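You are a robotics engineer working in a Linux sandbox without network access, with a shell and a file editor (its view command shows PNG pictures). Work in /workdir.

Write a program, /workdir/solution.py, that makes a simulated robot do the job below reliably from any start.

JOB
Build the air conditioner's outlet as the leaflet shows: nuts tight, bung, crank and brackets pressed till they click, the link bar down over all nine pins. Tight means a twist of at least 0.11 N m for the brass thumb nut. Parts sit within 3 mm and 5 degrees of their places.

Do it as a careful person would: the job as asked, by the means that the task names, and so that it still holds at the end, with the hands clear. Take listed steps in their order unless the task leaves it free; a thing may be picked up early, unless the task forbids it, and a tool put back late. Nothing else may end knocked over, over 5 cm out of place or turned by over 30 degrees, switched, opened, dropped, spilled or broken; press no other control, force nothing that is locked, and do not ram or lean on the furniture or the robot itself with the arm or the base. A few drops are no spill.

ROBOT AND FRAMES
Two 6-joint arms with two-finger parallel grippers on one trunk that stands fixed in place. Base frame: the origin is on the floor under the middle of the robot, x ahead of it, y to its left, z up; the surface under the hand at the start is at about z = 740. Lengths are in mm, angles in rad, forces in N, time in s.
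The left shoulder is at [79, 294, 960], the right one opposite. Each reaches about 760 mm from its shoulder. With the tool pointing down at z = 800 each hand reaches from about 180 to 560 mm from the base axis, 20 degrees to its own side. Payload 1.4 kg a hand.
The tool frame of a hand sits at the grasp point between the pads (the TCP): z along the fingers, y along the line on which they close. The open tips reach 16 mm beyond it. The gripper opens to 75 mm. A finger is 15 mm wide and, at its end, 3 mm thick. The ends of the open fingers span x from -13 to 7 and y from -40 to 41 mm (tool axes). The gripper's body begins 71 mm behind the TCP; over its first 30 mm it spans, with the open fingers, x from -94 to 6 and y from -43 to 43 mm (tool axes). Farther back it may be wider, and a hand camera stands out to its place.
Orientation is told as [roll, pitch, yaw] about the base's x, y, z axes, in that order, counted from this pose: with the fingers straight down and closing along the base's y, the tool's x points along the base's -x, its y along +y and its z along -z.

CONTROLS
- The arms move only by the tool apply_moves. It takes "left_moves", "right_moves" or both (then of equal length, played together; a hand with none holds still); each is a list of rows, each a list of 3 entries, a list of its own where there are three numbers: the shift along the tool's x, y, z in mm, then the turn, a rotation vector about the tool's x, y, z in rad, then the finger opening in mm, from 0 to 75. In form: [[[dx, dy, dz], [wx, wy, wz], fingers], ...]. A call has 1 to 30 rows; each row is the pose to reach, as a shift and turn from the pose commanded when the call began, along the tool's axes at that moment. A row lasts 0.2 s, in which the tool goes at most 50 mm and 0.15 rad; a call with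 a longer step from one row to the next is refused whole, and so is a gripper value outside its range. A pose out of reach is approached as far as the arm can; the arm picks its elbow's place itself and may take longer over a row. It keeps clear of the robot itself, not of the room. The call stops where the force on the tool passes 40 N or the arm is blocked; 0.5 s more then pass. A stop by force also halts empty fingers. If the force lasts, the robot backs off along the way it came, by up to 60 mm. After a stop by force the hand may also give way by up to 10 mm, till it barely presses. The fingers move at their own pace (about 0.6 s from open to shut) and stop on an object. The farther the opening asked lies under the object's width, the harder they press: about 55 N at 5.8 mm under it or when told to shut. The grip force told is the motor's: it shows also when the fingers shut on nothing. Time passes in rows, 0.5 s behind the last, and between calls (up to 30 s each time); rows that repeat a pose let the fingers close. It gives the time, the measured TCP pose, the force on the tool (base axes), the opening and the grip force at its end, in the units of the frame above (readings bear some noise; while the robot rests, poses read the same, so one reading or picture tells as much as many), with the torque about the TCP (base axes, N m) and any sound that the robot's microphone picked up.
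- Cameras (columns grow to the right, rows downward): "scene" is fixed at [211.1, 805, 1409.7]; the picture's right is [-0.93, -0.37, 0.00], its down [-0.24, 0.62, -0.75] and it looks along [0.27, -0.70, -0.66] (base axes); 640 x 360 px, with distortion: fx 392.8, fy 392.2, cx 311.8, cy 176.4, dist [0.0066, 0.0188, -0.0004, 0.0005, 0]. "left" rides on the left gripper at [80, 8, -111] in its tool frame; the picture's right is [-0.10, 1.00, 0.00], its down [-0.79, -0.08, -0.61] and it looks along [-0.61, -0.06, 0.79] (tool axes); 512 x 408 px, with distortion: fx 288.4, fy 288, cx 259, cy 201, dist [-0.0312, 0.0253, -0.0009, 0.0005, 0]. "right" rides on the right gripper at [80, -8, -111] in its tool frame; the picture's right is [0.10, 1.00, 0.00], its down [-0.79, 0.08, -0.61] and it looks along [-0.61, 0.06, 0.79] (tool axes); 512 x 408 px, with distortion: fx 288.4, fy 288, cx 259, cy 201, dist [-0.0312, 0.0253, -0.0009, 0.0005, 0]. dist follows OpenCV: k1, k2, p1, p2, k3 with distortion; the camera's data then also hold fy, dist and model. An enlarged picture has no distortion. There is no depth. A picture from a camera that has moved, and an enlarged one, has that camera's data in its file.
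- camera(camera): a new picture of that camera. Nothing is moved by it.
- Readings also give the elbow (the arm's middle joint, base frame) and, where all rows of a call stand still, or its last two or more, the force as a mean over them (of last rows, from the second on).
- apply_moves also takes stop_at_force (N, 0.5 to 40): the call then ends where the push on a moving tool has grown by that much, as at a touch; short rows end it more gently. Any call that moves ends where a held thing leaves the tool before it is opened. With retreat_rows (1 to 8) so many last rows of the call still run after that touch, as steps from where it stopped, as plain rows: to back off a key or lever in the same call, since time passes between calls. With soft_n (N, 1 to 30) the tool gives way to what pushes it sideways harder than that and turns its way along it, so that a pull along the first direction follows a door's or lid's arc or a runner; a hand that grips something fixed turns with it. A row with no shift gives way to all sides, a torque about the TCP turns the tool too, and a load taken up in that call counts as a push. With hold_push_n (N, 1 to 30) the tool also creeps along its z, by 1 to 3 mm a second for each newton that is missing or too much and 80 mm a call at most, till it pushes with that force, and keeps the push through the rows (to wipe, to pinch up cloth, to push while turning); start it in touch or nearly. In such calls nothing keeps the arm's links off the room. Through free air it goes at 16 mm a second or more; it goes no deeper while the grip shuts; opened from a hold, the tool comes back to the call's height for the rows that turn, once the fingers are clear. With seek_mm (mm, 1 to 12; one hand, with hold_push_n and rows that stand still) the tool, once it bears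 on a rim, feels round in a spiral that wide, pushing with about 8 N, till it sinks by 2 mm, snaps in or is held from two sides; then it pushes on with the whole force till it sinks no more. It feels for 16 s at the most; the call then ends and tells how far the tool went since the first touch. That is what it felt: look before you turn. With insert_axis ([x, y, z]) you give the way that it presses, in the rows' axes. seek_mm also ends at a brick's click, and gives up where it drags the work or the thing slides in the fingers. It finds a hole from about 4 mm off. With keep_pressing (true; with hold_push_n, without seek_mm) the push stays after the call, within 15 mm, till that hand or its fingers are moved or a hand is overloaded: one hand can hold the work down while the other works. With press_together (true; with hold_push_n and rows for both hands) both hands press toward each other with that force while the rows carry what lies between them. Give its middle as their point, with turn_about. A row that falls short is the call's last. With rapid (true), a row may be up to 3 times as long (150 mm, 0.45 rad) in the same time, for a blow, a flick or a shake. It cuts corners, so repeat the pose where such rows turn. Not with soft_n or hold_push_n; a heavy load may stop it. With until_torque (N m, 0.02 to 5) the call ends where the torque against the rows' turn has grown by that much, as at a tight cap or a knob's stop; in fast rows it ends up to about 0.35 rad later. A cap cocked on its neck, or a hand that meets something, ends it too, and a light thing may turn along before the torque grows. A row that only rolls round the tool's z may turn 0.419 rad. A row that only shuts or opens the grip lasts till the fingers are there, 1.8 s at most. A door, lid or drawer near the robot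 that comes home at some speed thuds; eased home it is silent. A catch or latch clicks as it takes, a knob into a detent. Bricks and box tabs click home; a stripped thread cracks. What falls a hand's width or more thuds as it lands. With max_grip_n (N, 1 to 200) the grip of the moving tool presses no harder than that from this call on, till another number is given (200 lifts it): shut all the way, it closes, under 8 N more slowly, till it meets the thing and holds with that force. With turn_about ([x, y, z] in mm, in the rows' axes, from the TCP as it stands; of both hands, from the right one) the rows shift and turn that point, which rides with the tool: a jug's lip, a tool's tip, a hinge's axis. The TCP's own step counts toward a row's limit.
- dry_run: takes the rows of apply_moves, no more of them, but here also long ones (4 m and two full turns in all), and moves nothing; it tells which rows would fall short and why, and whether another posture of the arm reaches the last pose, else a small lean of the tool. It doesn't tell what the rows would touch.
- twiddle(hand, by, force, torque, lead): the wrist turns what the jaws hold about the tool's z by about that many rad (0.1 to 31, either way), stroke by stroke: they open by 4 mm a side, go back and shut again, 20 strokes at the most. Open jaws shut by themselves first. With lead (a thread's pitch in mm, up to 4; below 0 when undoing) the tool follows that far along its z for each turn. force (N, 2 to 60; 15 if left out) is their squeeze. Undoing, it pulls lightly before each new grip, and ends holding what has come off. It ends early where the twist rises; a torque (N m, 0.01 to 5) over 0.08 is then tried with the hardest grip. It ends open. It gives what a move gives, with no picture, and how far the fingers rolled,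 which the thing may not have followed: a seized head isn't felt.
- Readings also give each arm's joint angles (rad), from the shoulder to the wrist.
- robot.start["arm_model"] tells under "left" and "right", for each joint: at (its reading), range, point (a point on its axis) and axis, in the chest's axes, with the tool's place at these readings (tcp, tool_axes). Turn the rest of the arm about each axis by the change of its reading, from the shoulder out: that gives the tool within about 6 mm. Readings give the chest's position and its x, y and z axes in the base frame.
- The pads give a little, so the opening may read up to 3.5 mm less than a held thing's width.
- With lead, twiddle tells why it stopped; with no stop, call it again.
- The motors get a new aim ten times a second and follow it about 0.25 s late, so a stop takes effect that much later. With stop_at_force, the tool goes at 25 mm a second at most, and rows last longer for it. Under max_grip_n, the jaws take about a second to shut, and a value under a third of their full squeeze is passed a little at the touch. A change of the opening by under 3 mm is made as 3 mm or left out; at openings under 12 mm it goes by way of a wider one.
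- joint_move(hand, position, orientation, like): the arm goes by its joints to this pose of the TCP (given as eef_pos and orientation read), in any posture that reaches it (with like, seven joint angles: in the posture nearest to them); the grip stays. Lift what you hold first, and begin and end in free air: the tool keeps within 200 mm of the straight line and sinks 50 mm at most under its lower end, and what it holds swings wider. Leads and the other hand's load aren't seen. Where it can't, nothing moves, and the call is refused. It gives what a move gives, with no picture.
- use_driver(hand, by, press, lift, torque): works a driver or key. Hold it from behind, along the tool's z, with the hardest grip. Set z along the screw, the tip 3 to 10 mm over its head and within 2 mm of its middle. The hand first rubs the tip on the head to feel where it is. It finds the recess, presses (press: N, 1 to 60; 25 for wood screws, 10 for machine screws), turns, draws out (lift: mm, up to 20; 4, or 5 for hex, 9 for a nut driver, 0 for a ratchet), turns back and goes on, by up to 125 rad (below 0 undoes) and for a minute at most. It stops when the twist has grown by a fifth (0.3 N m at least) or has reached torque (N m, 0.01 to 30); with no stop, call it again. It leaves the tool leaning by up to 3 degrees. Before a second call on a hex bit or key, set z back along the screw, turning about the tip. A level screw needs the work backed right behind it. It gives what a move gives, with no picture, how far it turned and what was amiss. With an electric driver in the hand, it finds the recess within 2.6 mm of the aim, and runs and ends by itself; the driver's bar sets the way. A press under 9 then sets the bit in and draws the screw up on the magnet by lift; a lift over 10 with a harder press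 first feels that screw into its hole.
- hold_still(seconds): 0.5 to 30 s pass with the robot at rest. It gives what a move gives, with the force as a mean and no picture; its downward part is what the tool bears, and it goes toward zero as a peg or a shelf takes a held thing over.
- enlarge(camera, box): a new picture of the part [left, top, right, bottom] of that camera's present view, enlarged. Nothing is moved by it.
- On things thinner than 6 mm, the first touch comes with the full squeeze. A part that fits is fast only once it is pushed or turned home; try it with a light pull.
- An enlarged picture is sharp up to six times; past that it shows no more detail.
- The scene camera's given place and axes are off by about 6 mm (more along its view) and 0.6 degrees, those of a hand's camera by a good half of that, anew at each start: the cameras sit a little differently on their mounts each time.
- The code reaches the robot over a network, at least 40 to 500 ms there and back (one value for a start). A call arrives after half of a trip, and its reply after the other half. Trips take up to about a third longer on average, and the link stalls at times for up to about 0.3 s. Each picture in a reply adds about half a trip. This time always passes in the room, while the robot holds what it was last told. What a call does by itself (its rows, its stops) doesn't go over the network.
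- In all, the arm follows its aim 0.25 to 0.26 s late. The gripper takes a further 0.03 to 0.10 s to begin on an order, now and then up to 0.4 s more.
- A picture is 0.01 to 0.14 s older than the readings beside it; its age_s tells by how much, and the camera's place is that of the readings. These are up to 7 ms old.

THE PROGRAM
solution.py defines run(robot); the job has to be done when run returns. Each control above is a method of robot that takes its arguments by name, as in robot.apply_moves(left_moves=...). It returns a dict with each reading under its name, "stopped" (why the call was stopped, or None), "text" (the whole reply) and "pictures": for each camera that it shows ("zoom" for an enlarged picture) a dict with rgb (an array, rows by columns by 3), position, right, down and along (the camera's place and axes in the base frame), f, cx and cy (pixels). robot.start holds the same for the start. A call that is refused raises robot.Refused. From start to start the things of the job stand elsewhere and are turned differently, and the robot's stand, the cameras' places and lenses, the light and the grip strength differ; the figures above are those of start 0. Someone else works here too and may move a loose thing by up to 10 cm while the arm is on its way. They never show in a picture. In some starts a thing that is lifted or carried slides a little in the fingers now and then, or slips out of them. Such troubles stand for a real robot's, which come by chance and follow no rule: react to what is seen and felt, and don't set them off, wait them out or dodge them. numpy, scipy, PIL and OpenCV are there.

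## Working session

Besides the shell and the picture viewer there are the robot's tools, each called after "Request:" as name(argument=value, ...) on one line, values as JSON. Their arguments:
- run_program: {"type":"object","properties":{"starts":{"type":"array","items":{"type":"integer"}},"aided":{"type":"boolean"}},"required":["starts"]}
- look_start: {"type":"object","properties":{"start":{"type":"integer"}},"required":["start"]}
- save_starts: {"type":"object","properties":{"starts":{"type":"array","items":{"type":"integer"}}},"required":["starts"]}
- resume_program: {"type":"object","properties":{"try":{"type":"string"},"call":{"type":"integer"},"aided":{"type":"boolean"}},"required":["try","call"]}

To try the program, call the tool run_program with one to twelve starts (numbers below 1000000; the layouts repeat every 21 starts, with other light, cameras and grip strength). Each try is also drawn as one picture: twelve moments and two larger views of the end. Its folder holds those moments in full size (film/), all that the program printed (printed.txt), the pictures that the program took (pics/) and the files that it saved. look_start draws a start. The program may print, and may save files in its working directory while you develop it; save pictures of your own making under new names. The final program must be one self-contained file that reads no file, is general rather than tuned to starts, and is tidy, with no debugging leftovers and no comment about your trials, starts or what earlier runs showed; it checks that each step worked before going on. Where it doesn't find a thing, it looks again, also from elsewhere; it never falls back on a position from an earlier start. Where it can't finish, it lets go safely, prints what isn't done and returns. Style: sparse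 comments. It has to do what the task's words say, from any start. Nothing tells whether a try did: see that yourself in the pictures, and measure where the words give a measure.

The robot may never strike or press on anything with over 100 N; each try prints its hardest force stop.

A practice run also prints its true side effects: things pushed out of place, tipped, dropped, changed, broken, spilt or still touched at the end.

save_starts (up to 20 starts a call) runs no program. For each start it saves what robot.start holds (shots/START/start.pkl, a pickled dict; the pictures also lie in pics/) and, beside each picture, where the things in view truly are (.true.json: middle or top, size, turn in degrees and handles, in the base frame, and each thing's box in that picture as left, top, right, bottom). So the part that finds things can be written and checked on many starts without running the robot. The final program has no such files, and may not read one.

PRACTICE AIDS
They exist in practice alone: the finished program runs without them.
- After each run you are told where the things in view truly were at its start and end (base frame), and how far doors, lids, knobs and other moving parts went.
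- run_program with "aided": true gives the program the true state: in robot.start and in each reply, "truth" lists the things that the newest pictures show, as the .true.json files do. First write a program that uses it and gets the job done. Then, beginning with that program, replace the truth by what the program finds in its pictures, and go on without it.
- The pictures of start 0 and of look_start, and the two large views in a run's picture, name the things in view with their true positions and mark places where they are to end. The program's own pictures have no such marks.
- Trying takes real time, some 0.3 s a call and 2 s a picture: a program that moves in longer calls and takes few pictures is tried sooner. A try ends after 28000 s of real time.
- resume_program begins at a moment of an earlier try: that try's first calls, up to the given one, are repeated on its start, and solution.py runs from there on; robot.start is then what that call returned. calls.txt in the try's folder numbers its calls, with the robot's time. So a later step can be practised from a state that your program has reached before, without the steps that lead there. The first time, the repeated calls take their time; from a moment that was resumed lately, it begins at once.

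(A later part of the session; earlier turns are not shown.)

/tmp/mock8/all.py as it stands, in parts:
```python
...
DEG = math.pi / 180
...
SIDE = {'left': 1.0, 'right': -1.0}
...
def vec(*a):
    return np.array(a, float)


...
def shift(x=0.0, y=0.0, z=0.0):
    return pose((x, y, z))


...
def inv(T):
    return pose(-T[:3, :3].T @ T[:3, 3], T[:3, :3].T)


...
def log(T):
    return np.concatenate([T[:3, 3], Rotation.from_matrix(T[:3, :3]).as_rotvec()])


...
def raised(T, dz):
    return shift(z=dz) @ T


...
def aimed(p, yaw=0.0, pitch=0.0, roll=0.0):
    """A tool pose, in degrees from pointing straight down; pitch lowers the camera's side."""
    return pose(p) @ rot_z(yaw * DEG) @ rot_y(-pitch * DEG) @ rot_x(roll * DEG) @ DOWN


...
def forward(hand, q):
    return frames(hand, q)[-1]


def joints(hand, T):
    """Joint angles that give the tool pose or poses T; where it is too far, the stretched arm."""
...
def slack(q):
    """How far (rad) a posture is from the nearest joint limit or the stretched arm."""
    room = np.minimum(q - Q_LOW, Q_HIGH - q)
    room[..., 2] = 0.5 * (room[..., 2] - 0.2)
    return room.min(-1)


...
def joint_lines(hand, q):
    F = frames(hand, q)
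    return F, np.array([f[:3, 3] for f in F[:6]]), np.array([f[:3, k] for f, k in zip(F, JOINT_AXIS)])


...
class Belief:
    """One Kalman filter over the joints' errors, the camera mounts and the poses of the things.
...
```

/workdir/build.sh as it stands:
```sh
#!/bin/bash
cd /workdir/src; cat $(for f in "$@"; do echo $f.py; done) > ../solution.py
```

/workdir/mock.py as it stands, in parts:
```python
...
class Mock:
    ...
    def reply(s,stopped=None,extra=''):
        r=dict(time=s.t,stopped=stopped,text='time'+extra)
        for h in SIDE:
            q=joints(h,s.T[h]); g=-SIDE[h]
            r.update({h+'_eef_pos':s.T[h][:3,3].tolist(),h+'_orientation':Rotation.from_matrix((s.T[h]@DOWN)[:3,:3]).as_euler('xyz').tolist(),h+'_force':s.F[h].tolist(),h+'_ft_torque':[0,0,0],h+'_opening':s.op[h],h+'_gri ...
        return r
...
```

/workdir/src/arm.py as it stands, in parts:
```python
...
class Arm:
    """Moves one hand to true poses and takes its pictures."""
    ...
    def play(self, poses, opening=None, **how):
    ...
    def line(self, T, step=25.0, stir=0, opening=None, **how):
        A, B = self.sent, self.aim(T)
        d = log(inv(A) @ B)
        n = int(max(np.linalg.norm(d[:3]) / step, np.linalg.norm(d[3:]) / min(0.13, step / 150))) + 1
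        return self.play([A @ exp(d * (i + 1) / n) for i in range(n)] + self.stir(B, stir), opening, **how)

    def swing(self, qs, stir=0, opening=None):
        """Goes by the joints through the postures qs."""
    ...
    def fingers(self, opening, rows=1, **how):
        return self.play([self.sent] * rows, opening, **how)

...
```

```bash
cd /workdir && cat > src/x11.py <<'E'
import pickle
def jac(h,q,p):
    F,P,A=joint_lines(h,q); return np.vstack([np.cross(A,p-P).T/1000,A.T])
def run(robot):
    B=Belief(robot.start); A={h:Arm(robot,h,B) for h in SIDE}; a=A['right']; h='right'; D=[]; rng=np.random.default_rng(int(robot.start['left_force'][0]*100)%1000); DR=[]
    A['left'].swing([joints('left',aimed((250,420,980),30))])
    def go(qs,tag):
        a.play([forward(h,q) for q in qs]); r=a.reply; q=joints(h,a.read)
        D.append(dict(tag=tag,qs=np.array(qs),q=q,qj=a.q,tau=-jac(h,q,a.read[:3,3]).T@np.r_[a.force,r['right_ft_torque']],t=r['time'],e=a.read[:3,3]-forward(h,qs[-1])[:3,3],text=r['text'][-200:] if 'reach' in r['text'] or r['stopped'] else ''))
        return q
    am=vec(.3,.3,.3,1,1,1)*DEG
    def stir(q,n): return [joints(h,raised(forward(h,q),.1*(i%2))) for i in range(n-1,-1,-1)]
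    for pi,P in enumerate([aimed((483,-32,850),-76,0),aimed((560,-100,850),20,45)]):
        q0=joints(h,P); a.swing([q0],2); go([q0],'init')
        if pi==0:
            k=0
            for d in [.3]*10+[-.3]*16+[.3]*6: k+=d; go([q0+k*am],'stair')
            for i in range(3): go([q0],'rest')
            for k in (1,0,.3,-.3):
                for i in range(5): go(stir(q0+k*am,5),'stir')
            for k0,k1,n in((-.3,3,15),(3,-3,15),(-3,0,25),(0,4,4),(4,0,4),(0,0,20)): go([q0+(k0+(k1-k0)*(i+1)/n)*am for i in range(n)],'ramp')
        for rep in range(5):
            for S in rng.permutation(6):
                q=q0+rng.normal(size=6)*am*2; tag=f'S{S}'; go([q],'pre')
                big=vec(.5,.5,.5,1.8,1.8,1.2)*DEG
                if S==0: go(stir(q,10),tag)
                if S==1: go([q+big*(-1)**i*(1-i/12) for i in range(13)],tag)
                if S==2: go([q+big*(-1)**(i//2)*(1-(i//2)/10) for i in range(21)],tag)
                if S==3: go([q+big*1.2]*2+[q+big*1.2*(1-i/14) for i in range(15)],tag)
                if S==4:
                    off=q-D[-1]['q']
                    for i in range(5): off=off+q-go([q+off],'o'); D[-1]['aim']=q
                    D[-1]['tag']=tag; D[-1]['e']=a.read[:3,3]-forward(h,q)[:3,3]
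                if S==5: go([q+big*.5*(-1)**i*(1-i/20) for i in range(21)],tag)
    a.swing([joints(h,aimed((330,-150,950),0,0))],2)
    for op in (75,30):
        a.fingers(op)
        for k in range(150):
            while 1:
                T=aimed((rng.uniform(175,290),rng.uniform(-460,100),rng.uniform(755,880)),rng.uniform(-180,180),rng.uniform(-35,50))
                if slack(joints(h,T))>.05 and slack(joints(h,raised(T,990-T[2,3])))>.03: break
            rows=[]
            for U in (raised(T,990-T[2,3]),T): s=log(inv(a.sent)@U); rows.append([s[:3].tolist(),s[3:].tolist(),op])
            try: DR.append((op,T,robot.dry_run(right_moves=rows)['text']))
            except robot.Refused as e: DR.append((op,T,'refused '+str(e)))
    q=joints(h,aimed((330,-150,950),0,0)); a.line(forward(h,q),25,2); a.line(aimed((260,-150,900),0,0),25,2); a.line(aimed((200,-150,880),0,0),10,0)
    X=[(a.reply['text'],a.sent,a.read)]; a.play([a.sent]); X.append((a.reply['text'],a.sent,a.read)); a.play([shift(20*(i+1))@a.sent for i in range(5)]+[shift(100)@raised(a.sent,.1*(i%2)) for i in range(9)]); X.append((a.reply['text'],a.sent,a.read))
    pickle.dump((D,DR,X),open('d.pkl','wb'))
E
./build.sh kin see parts belief arm x11
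```

```text
(no output)
```

Request:
run_program(starts=[18,5,1])

```text
start 18: the program crashed; ended at 127 s after 89 calls; force stops 0; side effects: none; picture: runs/019_start18/film.png
truly, at the start (base frame, mm): air outlet base middle [476.0, 100.0, 759.0], turned -90.0 degrees; vane middle [297.0, 408.0, 778.0], turned -94.0 degrees; vane middle [294.0, 364.0, 778.0], turned -94.0 degrees; vane middle [666.0, 516.0, 774.0], turned 65.0 degrees; vane middle [228.0, 292.0, 774.0], turned 8.0 degrees; vane middle [574.0, 246.0, 774.0], turned -37.0 degrees; vane middle [227.0, 442.0, 774.0], turned -28.0 degrees; vane middle [430.0, 502.0, 774.0], turned 33.0 degrees; vane middle [342.0, 500.0, 774.0], turned -140.0 degrees; swing motor middle [373.0, -288.0, 755.0], turned 178.0 degrees; link bar middle [266.0, 100.0, 763.0], turned -90.0 degrees; louvre middle [339.0, 100.0, 763.0], turned -90.0 degrees; drain bung middle [214.0, 78.0, 749.0], turned 73.0 degrees; brass thumb nut middle [314.0, -286.0, 747.0], turned 133.0 degrees; brass thumb nut middle [386.0, -67.0, 747.0], turned 125.0 degrees; louvre bracket middle [488.0, -278.0, 746.0], turned 178.0 degrees
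truly, at the end (base frame, mm): air outlet base middle [476.0, 100.0, 759.0], turned -90.0 degrees; vane middle [297.0, 408.0, 778.0], turned -94.0 degrees; vane middle [294.0, 364.0, 778.0], turned -94.0 degrees; vane middle [666.0, 516.0, 774.0], turned 65.0 degrees; vane middle [228.0, 292.0, 774.0], turned 8.0 degrees; vane middle [574.0, 246.0, 774.0], turned -37.0 degrees; vane middle [227.0, 442.0, 774.0], turned -28.0 degrees; vane middle [430.0, 502.0, 774.0], turned 33.0 degrees; vane middle [342.0, 500.0, 774.0], turned -140.0 degrees; swing motor middle [373.0, -288.0, 755.0], turned 178.0 degrees; link bar middle [266.0, 100.0, 763.0], turned -90.0 degrees; louvre middle [339.0, 100.0, 763.0], turned -90.0 degrees; drain bung middle [214.0, 78.0, 749.0], turned 73.0 degrees; brass thumb nut middle [314.0, -286.0, 747.0], turned 133.0 degrees; brass thumb nut middle [386.0, -67.0, 747.0], turned 125.0 degrees; louvre bracket middle [488.0, -278.0, 746.0], turned 178.0 degrees
Traceback (most recent call last):
  File "solution.py", line 1021, in run
    q=q0+rng.normal(size=6)*am*2; tag=f'S{S}'; go([q],'pre')
                                               ~~^^^^^^^^^^^
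  File "solution.py", line 1005, in go
    a.play([forward(h,q) for q in qs]); r=a.reply; q=joints(h,a.read)
    ~~~~~~^^^^^^^^^^^^^^^^^^^^^^^^^^^^
  File "solution.py", line 907, in play
    self.note(self.robot.apply_moves(**{self.hand + '_moves': rows}, **how))
              ~~~~~~~~~~~~~~~~~~~~~~^^^^^^^^^^^^^^^^^^^^^^^^^^^^^^^^^^^^^^^
Refused: row 1 steps farther than a row can; nothing moved

start 5: the program crashed; ended at 272 s after 165 calls; force stops 0; side effects: none; picture: runs/019_start5/film.png
truly, at the start (base frame, mm): air outlet base middle [501.0, 59.0, 759.0], turned -96.0 degrees; vane middle [309.0, 457.0, 774.0], turned -47.0 degrees; vane middle [201.0, 201.0, 774.0], turned 0.0 degrees; vane middle [251.0, 260.0, 774.0], turned -79.0 degrees; vane middle [586.0, 436.0, 774.0], turned -81.0 degrees; vane middle [222.0, 460.0, 774.0], turned -19.0 degrees; vane middle [441.0, 462.0, 774.0], turned 143.0 degrees; vane middle [517.0, 362.0, 778.0], turned -90.0 degrees; vane middle [517.0, 318.0, 778.0], turned -90.0 degrees; swing motor middle [296.0, -328.0, 755.0], turned 31.0 degrees; link bar middle [252.0, 29.0, 763.0], turned -88.0 degrees; louvre middle [325.0, 32.0, 763.0], turned -88.0 degrees; drain bung middle [205.0, -94.0, 749.0], turned 86.0 degrees; brass thumb nut middle [588.0, -261.0, 747.0], turned -126.0 degrees; brass thumb nut middle [434.0, -314.0, 747.0], turned 134.0 degrees; louvre bracket middle [379.0, -170.0, 746.0], turned 110.0 degrees
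truly, at the end (base frame, mm): air outlet base middle [501.0, 59.0, 759.0], turned -96.0 degrees; vane middle [309.0, 457.0, 774.0], turned -47.0 degrees; vane middle [201.0, 201.0, 774.0], turned 0.0 degrees; vane middle [251.0, 260.0, 774.0], turned -79.0 degrees; vane middle [222.0, 460.0, 774.0], turned -19.0 degrees; vane middle [441.0, 462.0, 774.0], turned 143.0 degrees; vane middle [517.0, 318.0, 778.0], turned -90.0 degrees; swing motor middle [296.0, -328.0, 755.0], turned 31.0 degrees; link bar middle [252.0, 29.0, 763.0], turned -88.0 degrees; louvre middle [325.0, 32.0, 763.0], turned -88.0 degrees; brass thumb nut middle [588.0, -261.0, 747.0], turned -126.0 degrees; brass thumb nut middle [434.0, -314.0, 747.0], turned 134.0 degrees; louvre bracket middle [379.0, -170.0, 746.0], turned 110.0 degrees; louvre bracket middle [552.0, -335.0, 746.0], turned -138.0 degrees; crank middle [368.0, -261.0, 761.0], turned 29.0 degrees; parts block middle [399.0, -247.0, 753.0], turned -90.0 degrees
Traceback (most recent call last):
  File "solution.py", line 1021, in run
    q=q0+rng.normal(size=6)*am*2; tag=f'S{S}'; go([q],'pre')
                                               ~~^^^^^^^^^^^
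  File "solution.py", line 1005, in go
    a.play([forward(h,q) for q in qs]); r=a.reply; q=joints(h,a.read)
    ~~~~~~^^^^^^^^^^^^^^^^^^^^^^^^^^^^
  File "solution.py", line 907, in play
    self.note(self.robot.apply_moves(**{self.hand + '_moves': rows}, **how))
              ~~~~~~~~~~~~~~~~~~~~~~^^^^^^^^^^^^^^^^^^^^^^^^^^^^^^^^^^^^^^^
Refused: row 1 steps farther than a row can; nothing moved

start 1: the program crashed; ended at 217 s after 133 calls; force stops 0; side effects: none; picture: runs/019_start1/film.png
truly, at the start (base frame, mm): air outlet base middle [476.0, 100.0, 759.0], turned -90.0 degrees; vane middle [197.0, 376.0, 774.0], turned 48.0 degrees; vane middle [263.0, 511.0, 774.0], turned -168.0 degrees; vane middle [408.0, 532.0, 774.0], turned -53.0 degrees; vane middle [594.0, 266.0, 774.0], turned 128.0 degrees; vane middle [473.0, 544.0, 774.0], turned -166.0 degrees; vane middle [325.0, 531.0, 774.0], turned 13.0 degrees; vane middle [612.0, 364.0, 774.0], turned -116.0 degrees; vane middle [518.0, 378.0, 778.0], turned -90.0 degrees; swing motor middle [591.0, -148.0, 755.0], turned -120.0 degrees; link bar middle [283.0, 106.0, 763.0], turned -88.0 degrees; louvre middle [356.0, 109.0, 763.0], turned -88.0 degrees; drain bung middle [399.0, -277.0, 749.0], turned -98.0 degrees; brass thumb nut middle [481.0, -186.0, 762.0], turned 169.0 degrees; brass thumb nut middle [311.0, -156.0, 762.0], turned -171.0 degrees; louvre bracket middle [302.0, -291.0, 746.0], turned 61.0 degrees
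truly, at the end (base frame, mm): air outlet base middle [476.0, 100.0, 759.0], turned -90.0 degrees; vane middle [197.0, 376.0, 774.0], turned 48.0 degrees; vane middle [263.0, 511.0, 774.0], turned -168.0 degrees; vane middle [408.0, 532.0, 774.0], turned -53.0 degrees; vane middle [473.0, 544.0, 774.0], turned -166.0 degrees; vane middle [325.0, 531.0, 774.0], turned 13.0 degrees; vane middle [612.0, 364.0, 774.0], turned -116.0 degrees; vane middle [518.0, 378.0, 778.0], turned -90.0 degrees; swing motor middle [591.0, -148.0, 755.0], turned -120.0 degrees; link bar middle [283.0, 106.0, 763.0], turned -88.0 degrees; louvre middle [356.0, 109.0, 763.0], turned -88.0 degrees; drain bung middle [399.0, -277.0, 749.0], turned -98.0 degrees; brass thumb nut middle [481.0, -186.0, 762.0], turned 169.0 degrees; brass thumb nut middle [311.0, -156.0, 762.0], turned -171.0 degrees; louvre bracket middle [302.0, -291.0, 746.0], turned 61.0 degrees; louvre bracket middle [448.0, -283.0, 746.0], turned -84.0 degrees
Traceback (most recent call last):
  File "solution.py", line 1021, in run
    q=q0+rng.normal(size=6)*am*2; tag=f'S{S}'; go([q],'pre')
                                               ~~^^^^^^^^^^^
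  File "solution.py", line 1005, in go
    a.play([forward(h,q) for q in qs]); r=a.reply; q=joints(h,a.read)
    ~~~~~~^^^^^^^^^^^^^^^^^^^^^^^^^^^^
  File "solution.py", line 907, in play
    self.note(self.robot.apply_moves(**{self.hand + '_moves': rows}, **how))
              ~~~~~~~~~~~~~~~~~~~~~~^^^^^^^^^^^^^^^^^^^^^^^^^^^^^^^^^^^^^^^
Refused: row 1 steps farther than a row can; nothing moved
```

```bash
cd /workdir && ls && wc -l src/*.py
```

```text
build.sh
cal.py
cal1.pkl
cal2.py
cal3.py
cal4.py
cover.py
dev.py
finger.pkl
m_base.py
m_base2.py
m_finger.py
m_finger2.py
m_more.py
m_more2.py
m_more3.py
m_parts.py
mk.sh
mock.py
mont.py
obs.pkl
off.py
pics
runs
shots
solution.py
src
start0
t_belief.py
t_col.py
t_plan.py
t_prior.py
t_prior2.py
t_prior3.py
t_scene.py
t_why.py
truth.py
v
   136 src/arm.py
   203 src/belief.py
    65 src/dbg.py
   368 src/job.py
   166 src/kin.py
   176 src/parts.py
   357 src/plan.py
   369 src/scene.py
   316 src/see.py
    29 src/x0.py
    24 src/x1.py
    18 src/x10.py
    48 src/x11.py
    17 src/x2.py
    37 src/x3.py
    17 src/x4.py
    24 src/x5.py
    15 src/x6.py
    24 src/x7.py
    22 src/x8.py
    41 src/x9.py
    46 src/xl.py
    73 src/xs.py
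  2591 total
```

```bash
cd /workdir && cat src/kin.py src/arm.py
```

```text
import collections
import contextlib
import copy
import math
import numpy as np
import cv2
from scipy.spatial.transform import Rotation

DEG = math.pi / 180
TABLE = 740.0
MM_DEG = np.array([1, 1, 1, DEG, DEG, DEG])
UP = np.array([0.0, 0.0, 1.0])
SIDE = {'left': 1.0, 'right': -1.0}


# ---------------------------------------------------------------- poses

def vec(*a):
    return np.array(a, float)


def unit(v):
    return v / max(np.linalg.norm(v), 1e-12)


def wrap(a, period=2 * math.pi):
    return (a + period / 2) % period - period / 2


def pose(p=(0, 0, 0), R=None):
    T = np.eye(4)
    T[:3, 3] = p
    if R is not None:
        T[:3, :3] = R
    return T


def shift(x=0.0, y=0.0, z=0.0):
    return pose((x, y, z))


def rot_x(a):
    c, s = math.cos(a), math.sin(a)
    return np.array([[1, 0, 0, 0], [0, c, -s, 0], [0, s, c, 0], [0, 0, 0, 1.0]])


def rot_y(a):
    c, s = math.cos(a), math.sin(a)
    return np.array([[c, 0, s, 0], [0, 1, 0, 0], [-s, 0, c, 0], [0, 0, 0, 1.0]])


def rot_z(a):
    c, s = math.cos(a), math.sin(a)
    return np.array([[c, -s, 0, 0], [s, c, 0, 0], [0, 0, 1, 0], [0, 0, 0, 1.0]])


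def inv(T):
    return pose(-T[:3, :3].T @ T[:3, 3], T[:3, :3].T)


def apply(T, pts):
    return np.asarray(pts, float) @ T[:3, :3].T + T[:3, 3]


def exp(x):
    return pose(x[:3], cv2.Rodrigues(np.array(x[3:6], float))[0])


def log(T):
    return np.concatenate([T[:3, 3], Rotation.from_matrix(T[:3, :3]).as_rotvec()])


def gap(A, B):
    d = log(inv(A) @ B)
    return np.linalg.norm(d[:3]), np.linalg.norm(d[3:])


def heading(T):
    return math.atan2(T[1, 0], T[0, 0])


def raised(T, dz):
    return shift(z=dz) @ T


def tilt(T):
    return math.acos(min(abs(T[2, 2]), 1))


DOWN = rot_y(math.pi)


def aimed(p, yaw=0.0, pitch=0.0, roll=0.0):
    """A tool pose, in degrees from pointing straight down; pitch lowers the camera's side."""
    return pose(p) @ rot_z(yaw * DEG) @ rot_y(-pitch * DEG) @ rot_x(roll * DEG) @ DOWN


# ---------------------------------------------------------------- kinematics

Q_LOW = vec(-2.58, -1.536, 0.24, -1.536, -1.536, -2.059)
Q_HIGH = vec(2.58, 2.059, 3.054, 1.536, 1.536, 2.059)
UPPER, FORE, BEND = 264.0, math.hypot(245, 60), math.atan2(60, 245)


def root(hand):
    return vec(60, 300 * SIDE[hand], 960)


def shoulder_distance(hand, p):
    return np.linalg.norm((p - root(hand))[:2])


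def nearest_hand(p):
    return 'left' if p[1] > 0 else 'right'


def frames(hand, q):
    a = pose(root(hand)) @ rot_z(q[0])
    b = a @ shift(x=20) @ rot_y(q[1])
    c = b @ shift(z=UPPER) @ rot_y(q[2])
    d = c @ shift(-60, 0, 245) @ rot_y(q[3])
    e = d @ shift(z=74) @ rot_x(q[4])
    f = e @ rot_z(q[5])
    return a, b, c, d, e, f, f @ shift(44, 0, 166.3)


def forward(hand, q):
    return frames(hand, q)[-1]


def joints(hand, T):
    """Joint angles that give the tool pose or poses T; where it is too far, the stretched arm."""
    w = T[..., :3, 3] - 166.3 * T[..., :3, 2] - 44 * T[..., :3, 0] - root(hand)
    q1 = np.arctan2(w[..., 1], w[..., 0])
    c, s = np.cos(q1)[..., None], np.sin(q1)[..., None]
    ahead, aside, up = c * T[..., 0, :3] + s * T[..., 1, :3], c * T[..., 1, :3] - s * T[..., 0, :3], T[..., 2, :3]
    pitch = np.arctan2(ahead[..., 2], up[..., 2]) % (2 * math.pi)
    r = np.hypot(w[..., 0], w[..., 1]) - 20 - 74 * np.sin(pitch)
    z = w[..., 2] - 74 * np.cos(pitch)
    e = np.arccos(np.clip((r * r + z * z - UPPER ** 2 - FORE ** 2) / (2 * UPPER * FORE), -1, 1))
    q2 = np.arctan2(r, z) - np.arctan2(FORE * np.sin(e), UPPER + FORE * np.cos(e))
    return np.stack([q1, q2, e + BEND, pitch - q2 - e - BEND, -np.arcsin(np.clip(aside[..., 2], -1, 1)),
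                     np.arctan2(aside[..., 0], aside[..., 1])], -1)


def slack(q):
    """How far (rad) a posture is from the nearest joint limit or the stretched arm."""
    room = np.minimum(q - Q_LOW, Q_HIGH - q)
    room[..., 2] = 0.5 * (room[..., 2] - 0.2)
    return room.min(-1)


def read_joints(hand, reply):
    a = reply[hand + '_joint angles']
    s = -SIDE[hand]
    return vec(s * a[0], a[1], a[3], a[4], s * (a[5] - math.pi / 2), s * a[6])


def read_pose(hand, reply):
    R = Rotation.from_euler('xyz', reply[hand + '_orientation']).as_matrix()
    return pose(reply[hand + '_eef_pos'], R) @ DOWN


def camera_pose(picture):
    axes = np.array([picture['right'], picture['down'], picture['along']]).T
    return pose(picture['position'], Rotation.from_matrix(axes).as_matrix())


# ---------------------------------------------------------------- one arm

STIFFNESS = vec(300, 420, 380, 14, 13, 10.2)


class Arm:
    """Moves one hand to true poses and takes its pictures."""

    def __init__(self, robot, hand, belief):
        self.robot, self.hand, self.belief = robot, hand, belief
        self.note(robot.start)
        self.sent = self.read
        self.opening = 75.0
        self.held = None

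    def note(self, reply):
        self.reply = reply
        self.read = read_pose(self.hand, reply)
        self.q = read_joints(self.hand, reply)
        self.width = reply[self.hand + '_opening']
        self.force = vec(*reply[self.hand + '_force'])

    def pose(self):
        return self.read @ self.belief.error(self.hand, self.q)

    def aim(self, T):
        """The pose to command so that the hand truly comes to T."""
        q = self.q
        for _ in range(4):
            R = T @ inv(self.belief.error(self.hand, q))
            q = joints(self.hand, R)
        return R

    def play(self, poses, opening=None, **how):
        if opening is not None:
            self.opening = float(min(max(opening, 0), 75))
        for i in range(0, len(poses), 30):
            steps = [log(inv(self.sent) @ T) for T in poses[i:i + 30]]
            for a, b in zip(steps, steps[1:]):
                turn = np.linalg.norm(b[3:])
                if turn > 2 and a[3:] @ b[3:] < 0:
                    b[3:] *= 1 - 2 * math.pi / turn
            rows = [[s[:3].tolist(), s[3:].tolist(), self.opening] for s in steps]
            self.note(self.robot.apply_moves(**{self.hand + '_moves': rows}, **how))
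            self.sent = poses[i:i + 30][-1]
            if self.reply['stopped'] or 'hold_push_n' in how or 'soft_n' in how:
                self.sent = self.read
                return not self.reply['stopped']
        return True

    def stir(self, T, rows):
        """Rows that barely move: the motors close in on their aim only while it changes."""
        return [raised(T, 0.1 * (i % 2)) for i in range(rows, 0, -1)][1:] + [T] if rows else []

    def line(self, T, step=25.0, stir=0, opening=None, **how):
        A, B = self.sent, self.aim(T)
        d = log(inv(A) @ B)
        n = int(max(np.linalg.norm(d[:3]) / step, np.linalg.norm(d[3:]) / min(0.13, step / 150))) + 1
        return self.play([A @ exp(d * (i + 1) / n) for i in range(n)] + self.stir(B, stir), opening, **how)

    def swing(self, qs, stir=0, opening=None):
        """Goes by the joints through the postures qs."""
        poses, qa = [], joints(self.hand, self.sent)
        for qb in qs:
            far, turn = np.max([gap(forward(self.hand, qa + (qb - qa) * t), forward(self.hand, qa + (qb - qa) * (t + 0.1)))
                                for t in np.arange(10) / 10], 0)
            n = int(max(far / 4.0, turn / 0.0135)) + 1
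            poses += [forward(self.hand, qa + (qb - qa) * (i + 1) / n) for i in range(n)]
            qa = qb
        return not poses or self.play(poses + self.stir(poses[-1], stir), opening)

    def fingers(self, opening, rows=1, **how):
        return self.play([self.sent] * rows, opening, **how)

    def leverage(self, q, point):
        """The joints' torques for a push of one newton straight down at the point."""
        _, points, axes = joint_lines(self.hand, q)
        return -np.cross(axes, point - points)[:, 2] / 1000

    def press(self, point, most, deepest):
        """Pushes straight down at the point, ever harder, till a click. The joints and links give way
        aslant, so each joint is led on by as much as it will yield."""
        rest, flex = self.sent, self.belief.flex(self.hand)
        torque = self.leverage(joints(self.hand, rest), point)
        local = apply(inv(self.pose()), point)
        drive = sunk = 0.0
        push, clicked = max(self.force[2], 0), False

        def lean(wanted):
            nonlocal drive, sunk, push
            drive += 0.6 * (wanted - push)
            q = joints(self.hand, raised(rest, -sunk)) + torque * (drive / STIFFNESS + wanted * flex)
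            ok = self.play([forward(self.hand, q)])
            push = max(self.force[2], 0)
            true = forward(self.hand, joints(self.hand, self.read) - torque * push * flex)
            sunk = min(apply(rest, local)[2] - apply(true, local)[2], deepest)
            return ok

        for _ in range(30):
            ok = lean(min(push + 6, most + 1))
            clicked = 'click' in self.reply['text']
            if clicked or not ok or push > most:
                break
        for _ in range(6):
            if push > 5:
                lean(max(push - 14, 0))
        return clicked

    def look(self, points=None, most=5.0):
        """A picture; with points, one enlarged as far as they all stay in it."""
        zoom = 1.0
        if points is not None:
            local = apply(inv(self.pose() @ self.belief.mount(self.hand)), points)
            uv = np.clip(local[:, :2] / np.maximum(local[:, 2:], 20) * self.lens[0] + self.lens[1], 0, self.lens[2])
            zoom = min(most, (self.lens[2] / (np.ptp(uv, axis=0) + 1)).min())
        if zoom < 1.25:
            picture = self.robot.camera(camera=self.hand)['pictures'][self.hand]
        else:
            half = self.lens[2] / 2 / zoom
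            middle = np.clip((uv.min(0) + uv.max(0)) / 2, half, self.lens[2] - half)
            box = np.concatenate([middle - half, middle + half]).tolist()
            picture = self.robot.enlarge(camera=self.hand, box=box)['pictures']['zoom']
        view = View(picture, self.belief.mount(self.hand))
        view.hand, view.q, view.opening, view.load = self.hand, self.q, self.width, self.held
        view.read = self.read = camera_pose(picture) @ inv(self.belief.told[self.hand])
        view.blocked = silhouette(gripper_solids(self.width), view, np.eye(4), 2 + zoom)
        self.belief.move_to(self.hand, self.q)
        view.T = self.belief.camera(view)
        return view

    @property
    def lens(self):
        picture = self.robot.start['pictures'][self.hand]
        return picture['f'], vec(picture['cx'], picture['cy']), vec(*picture['rgb'].shape[1::-1])
```

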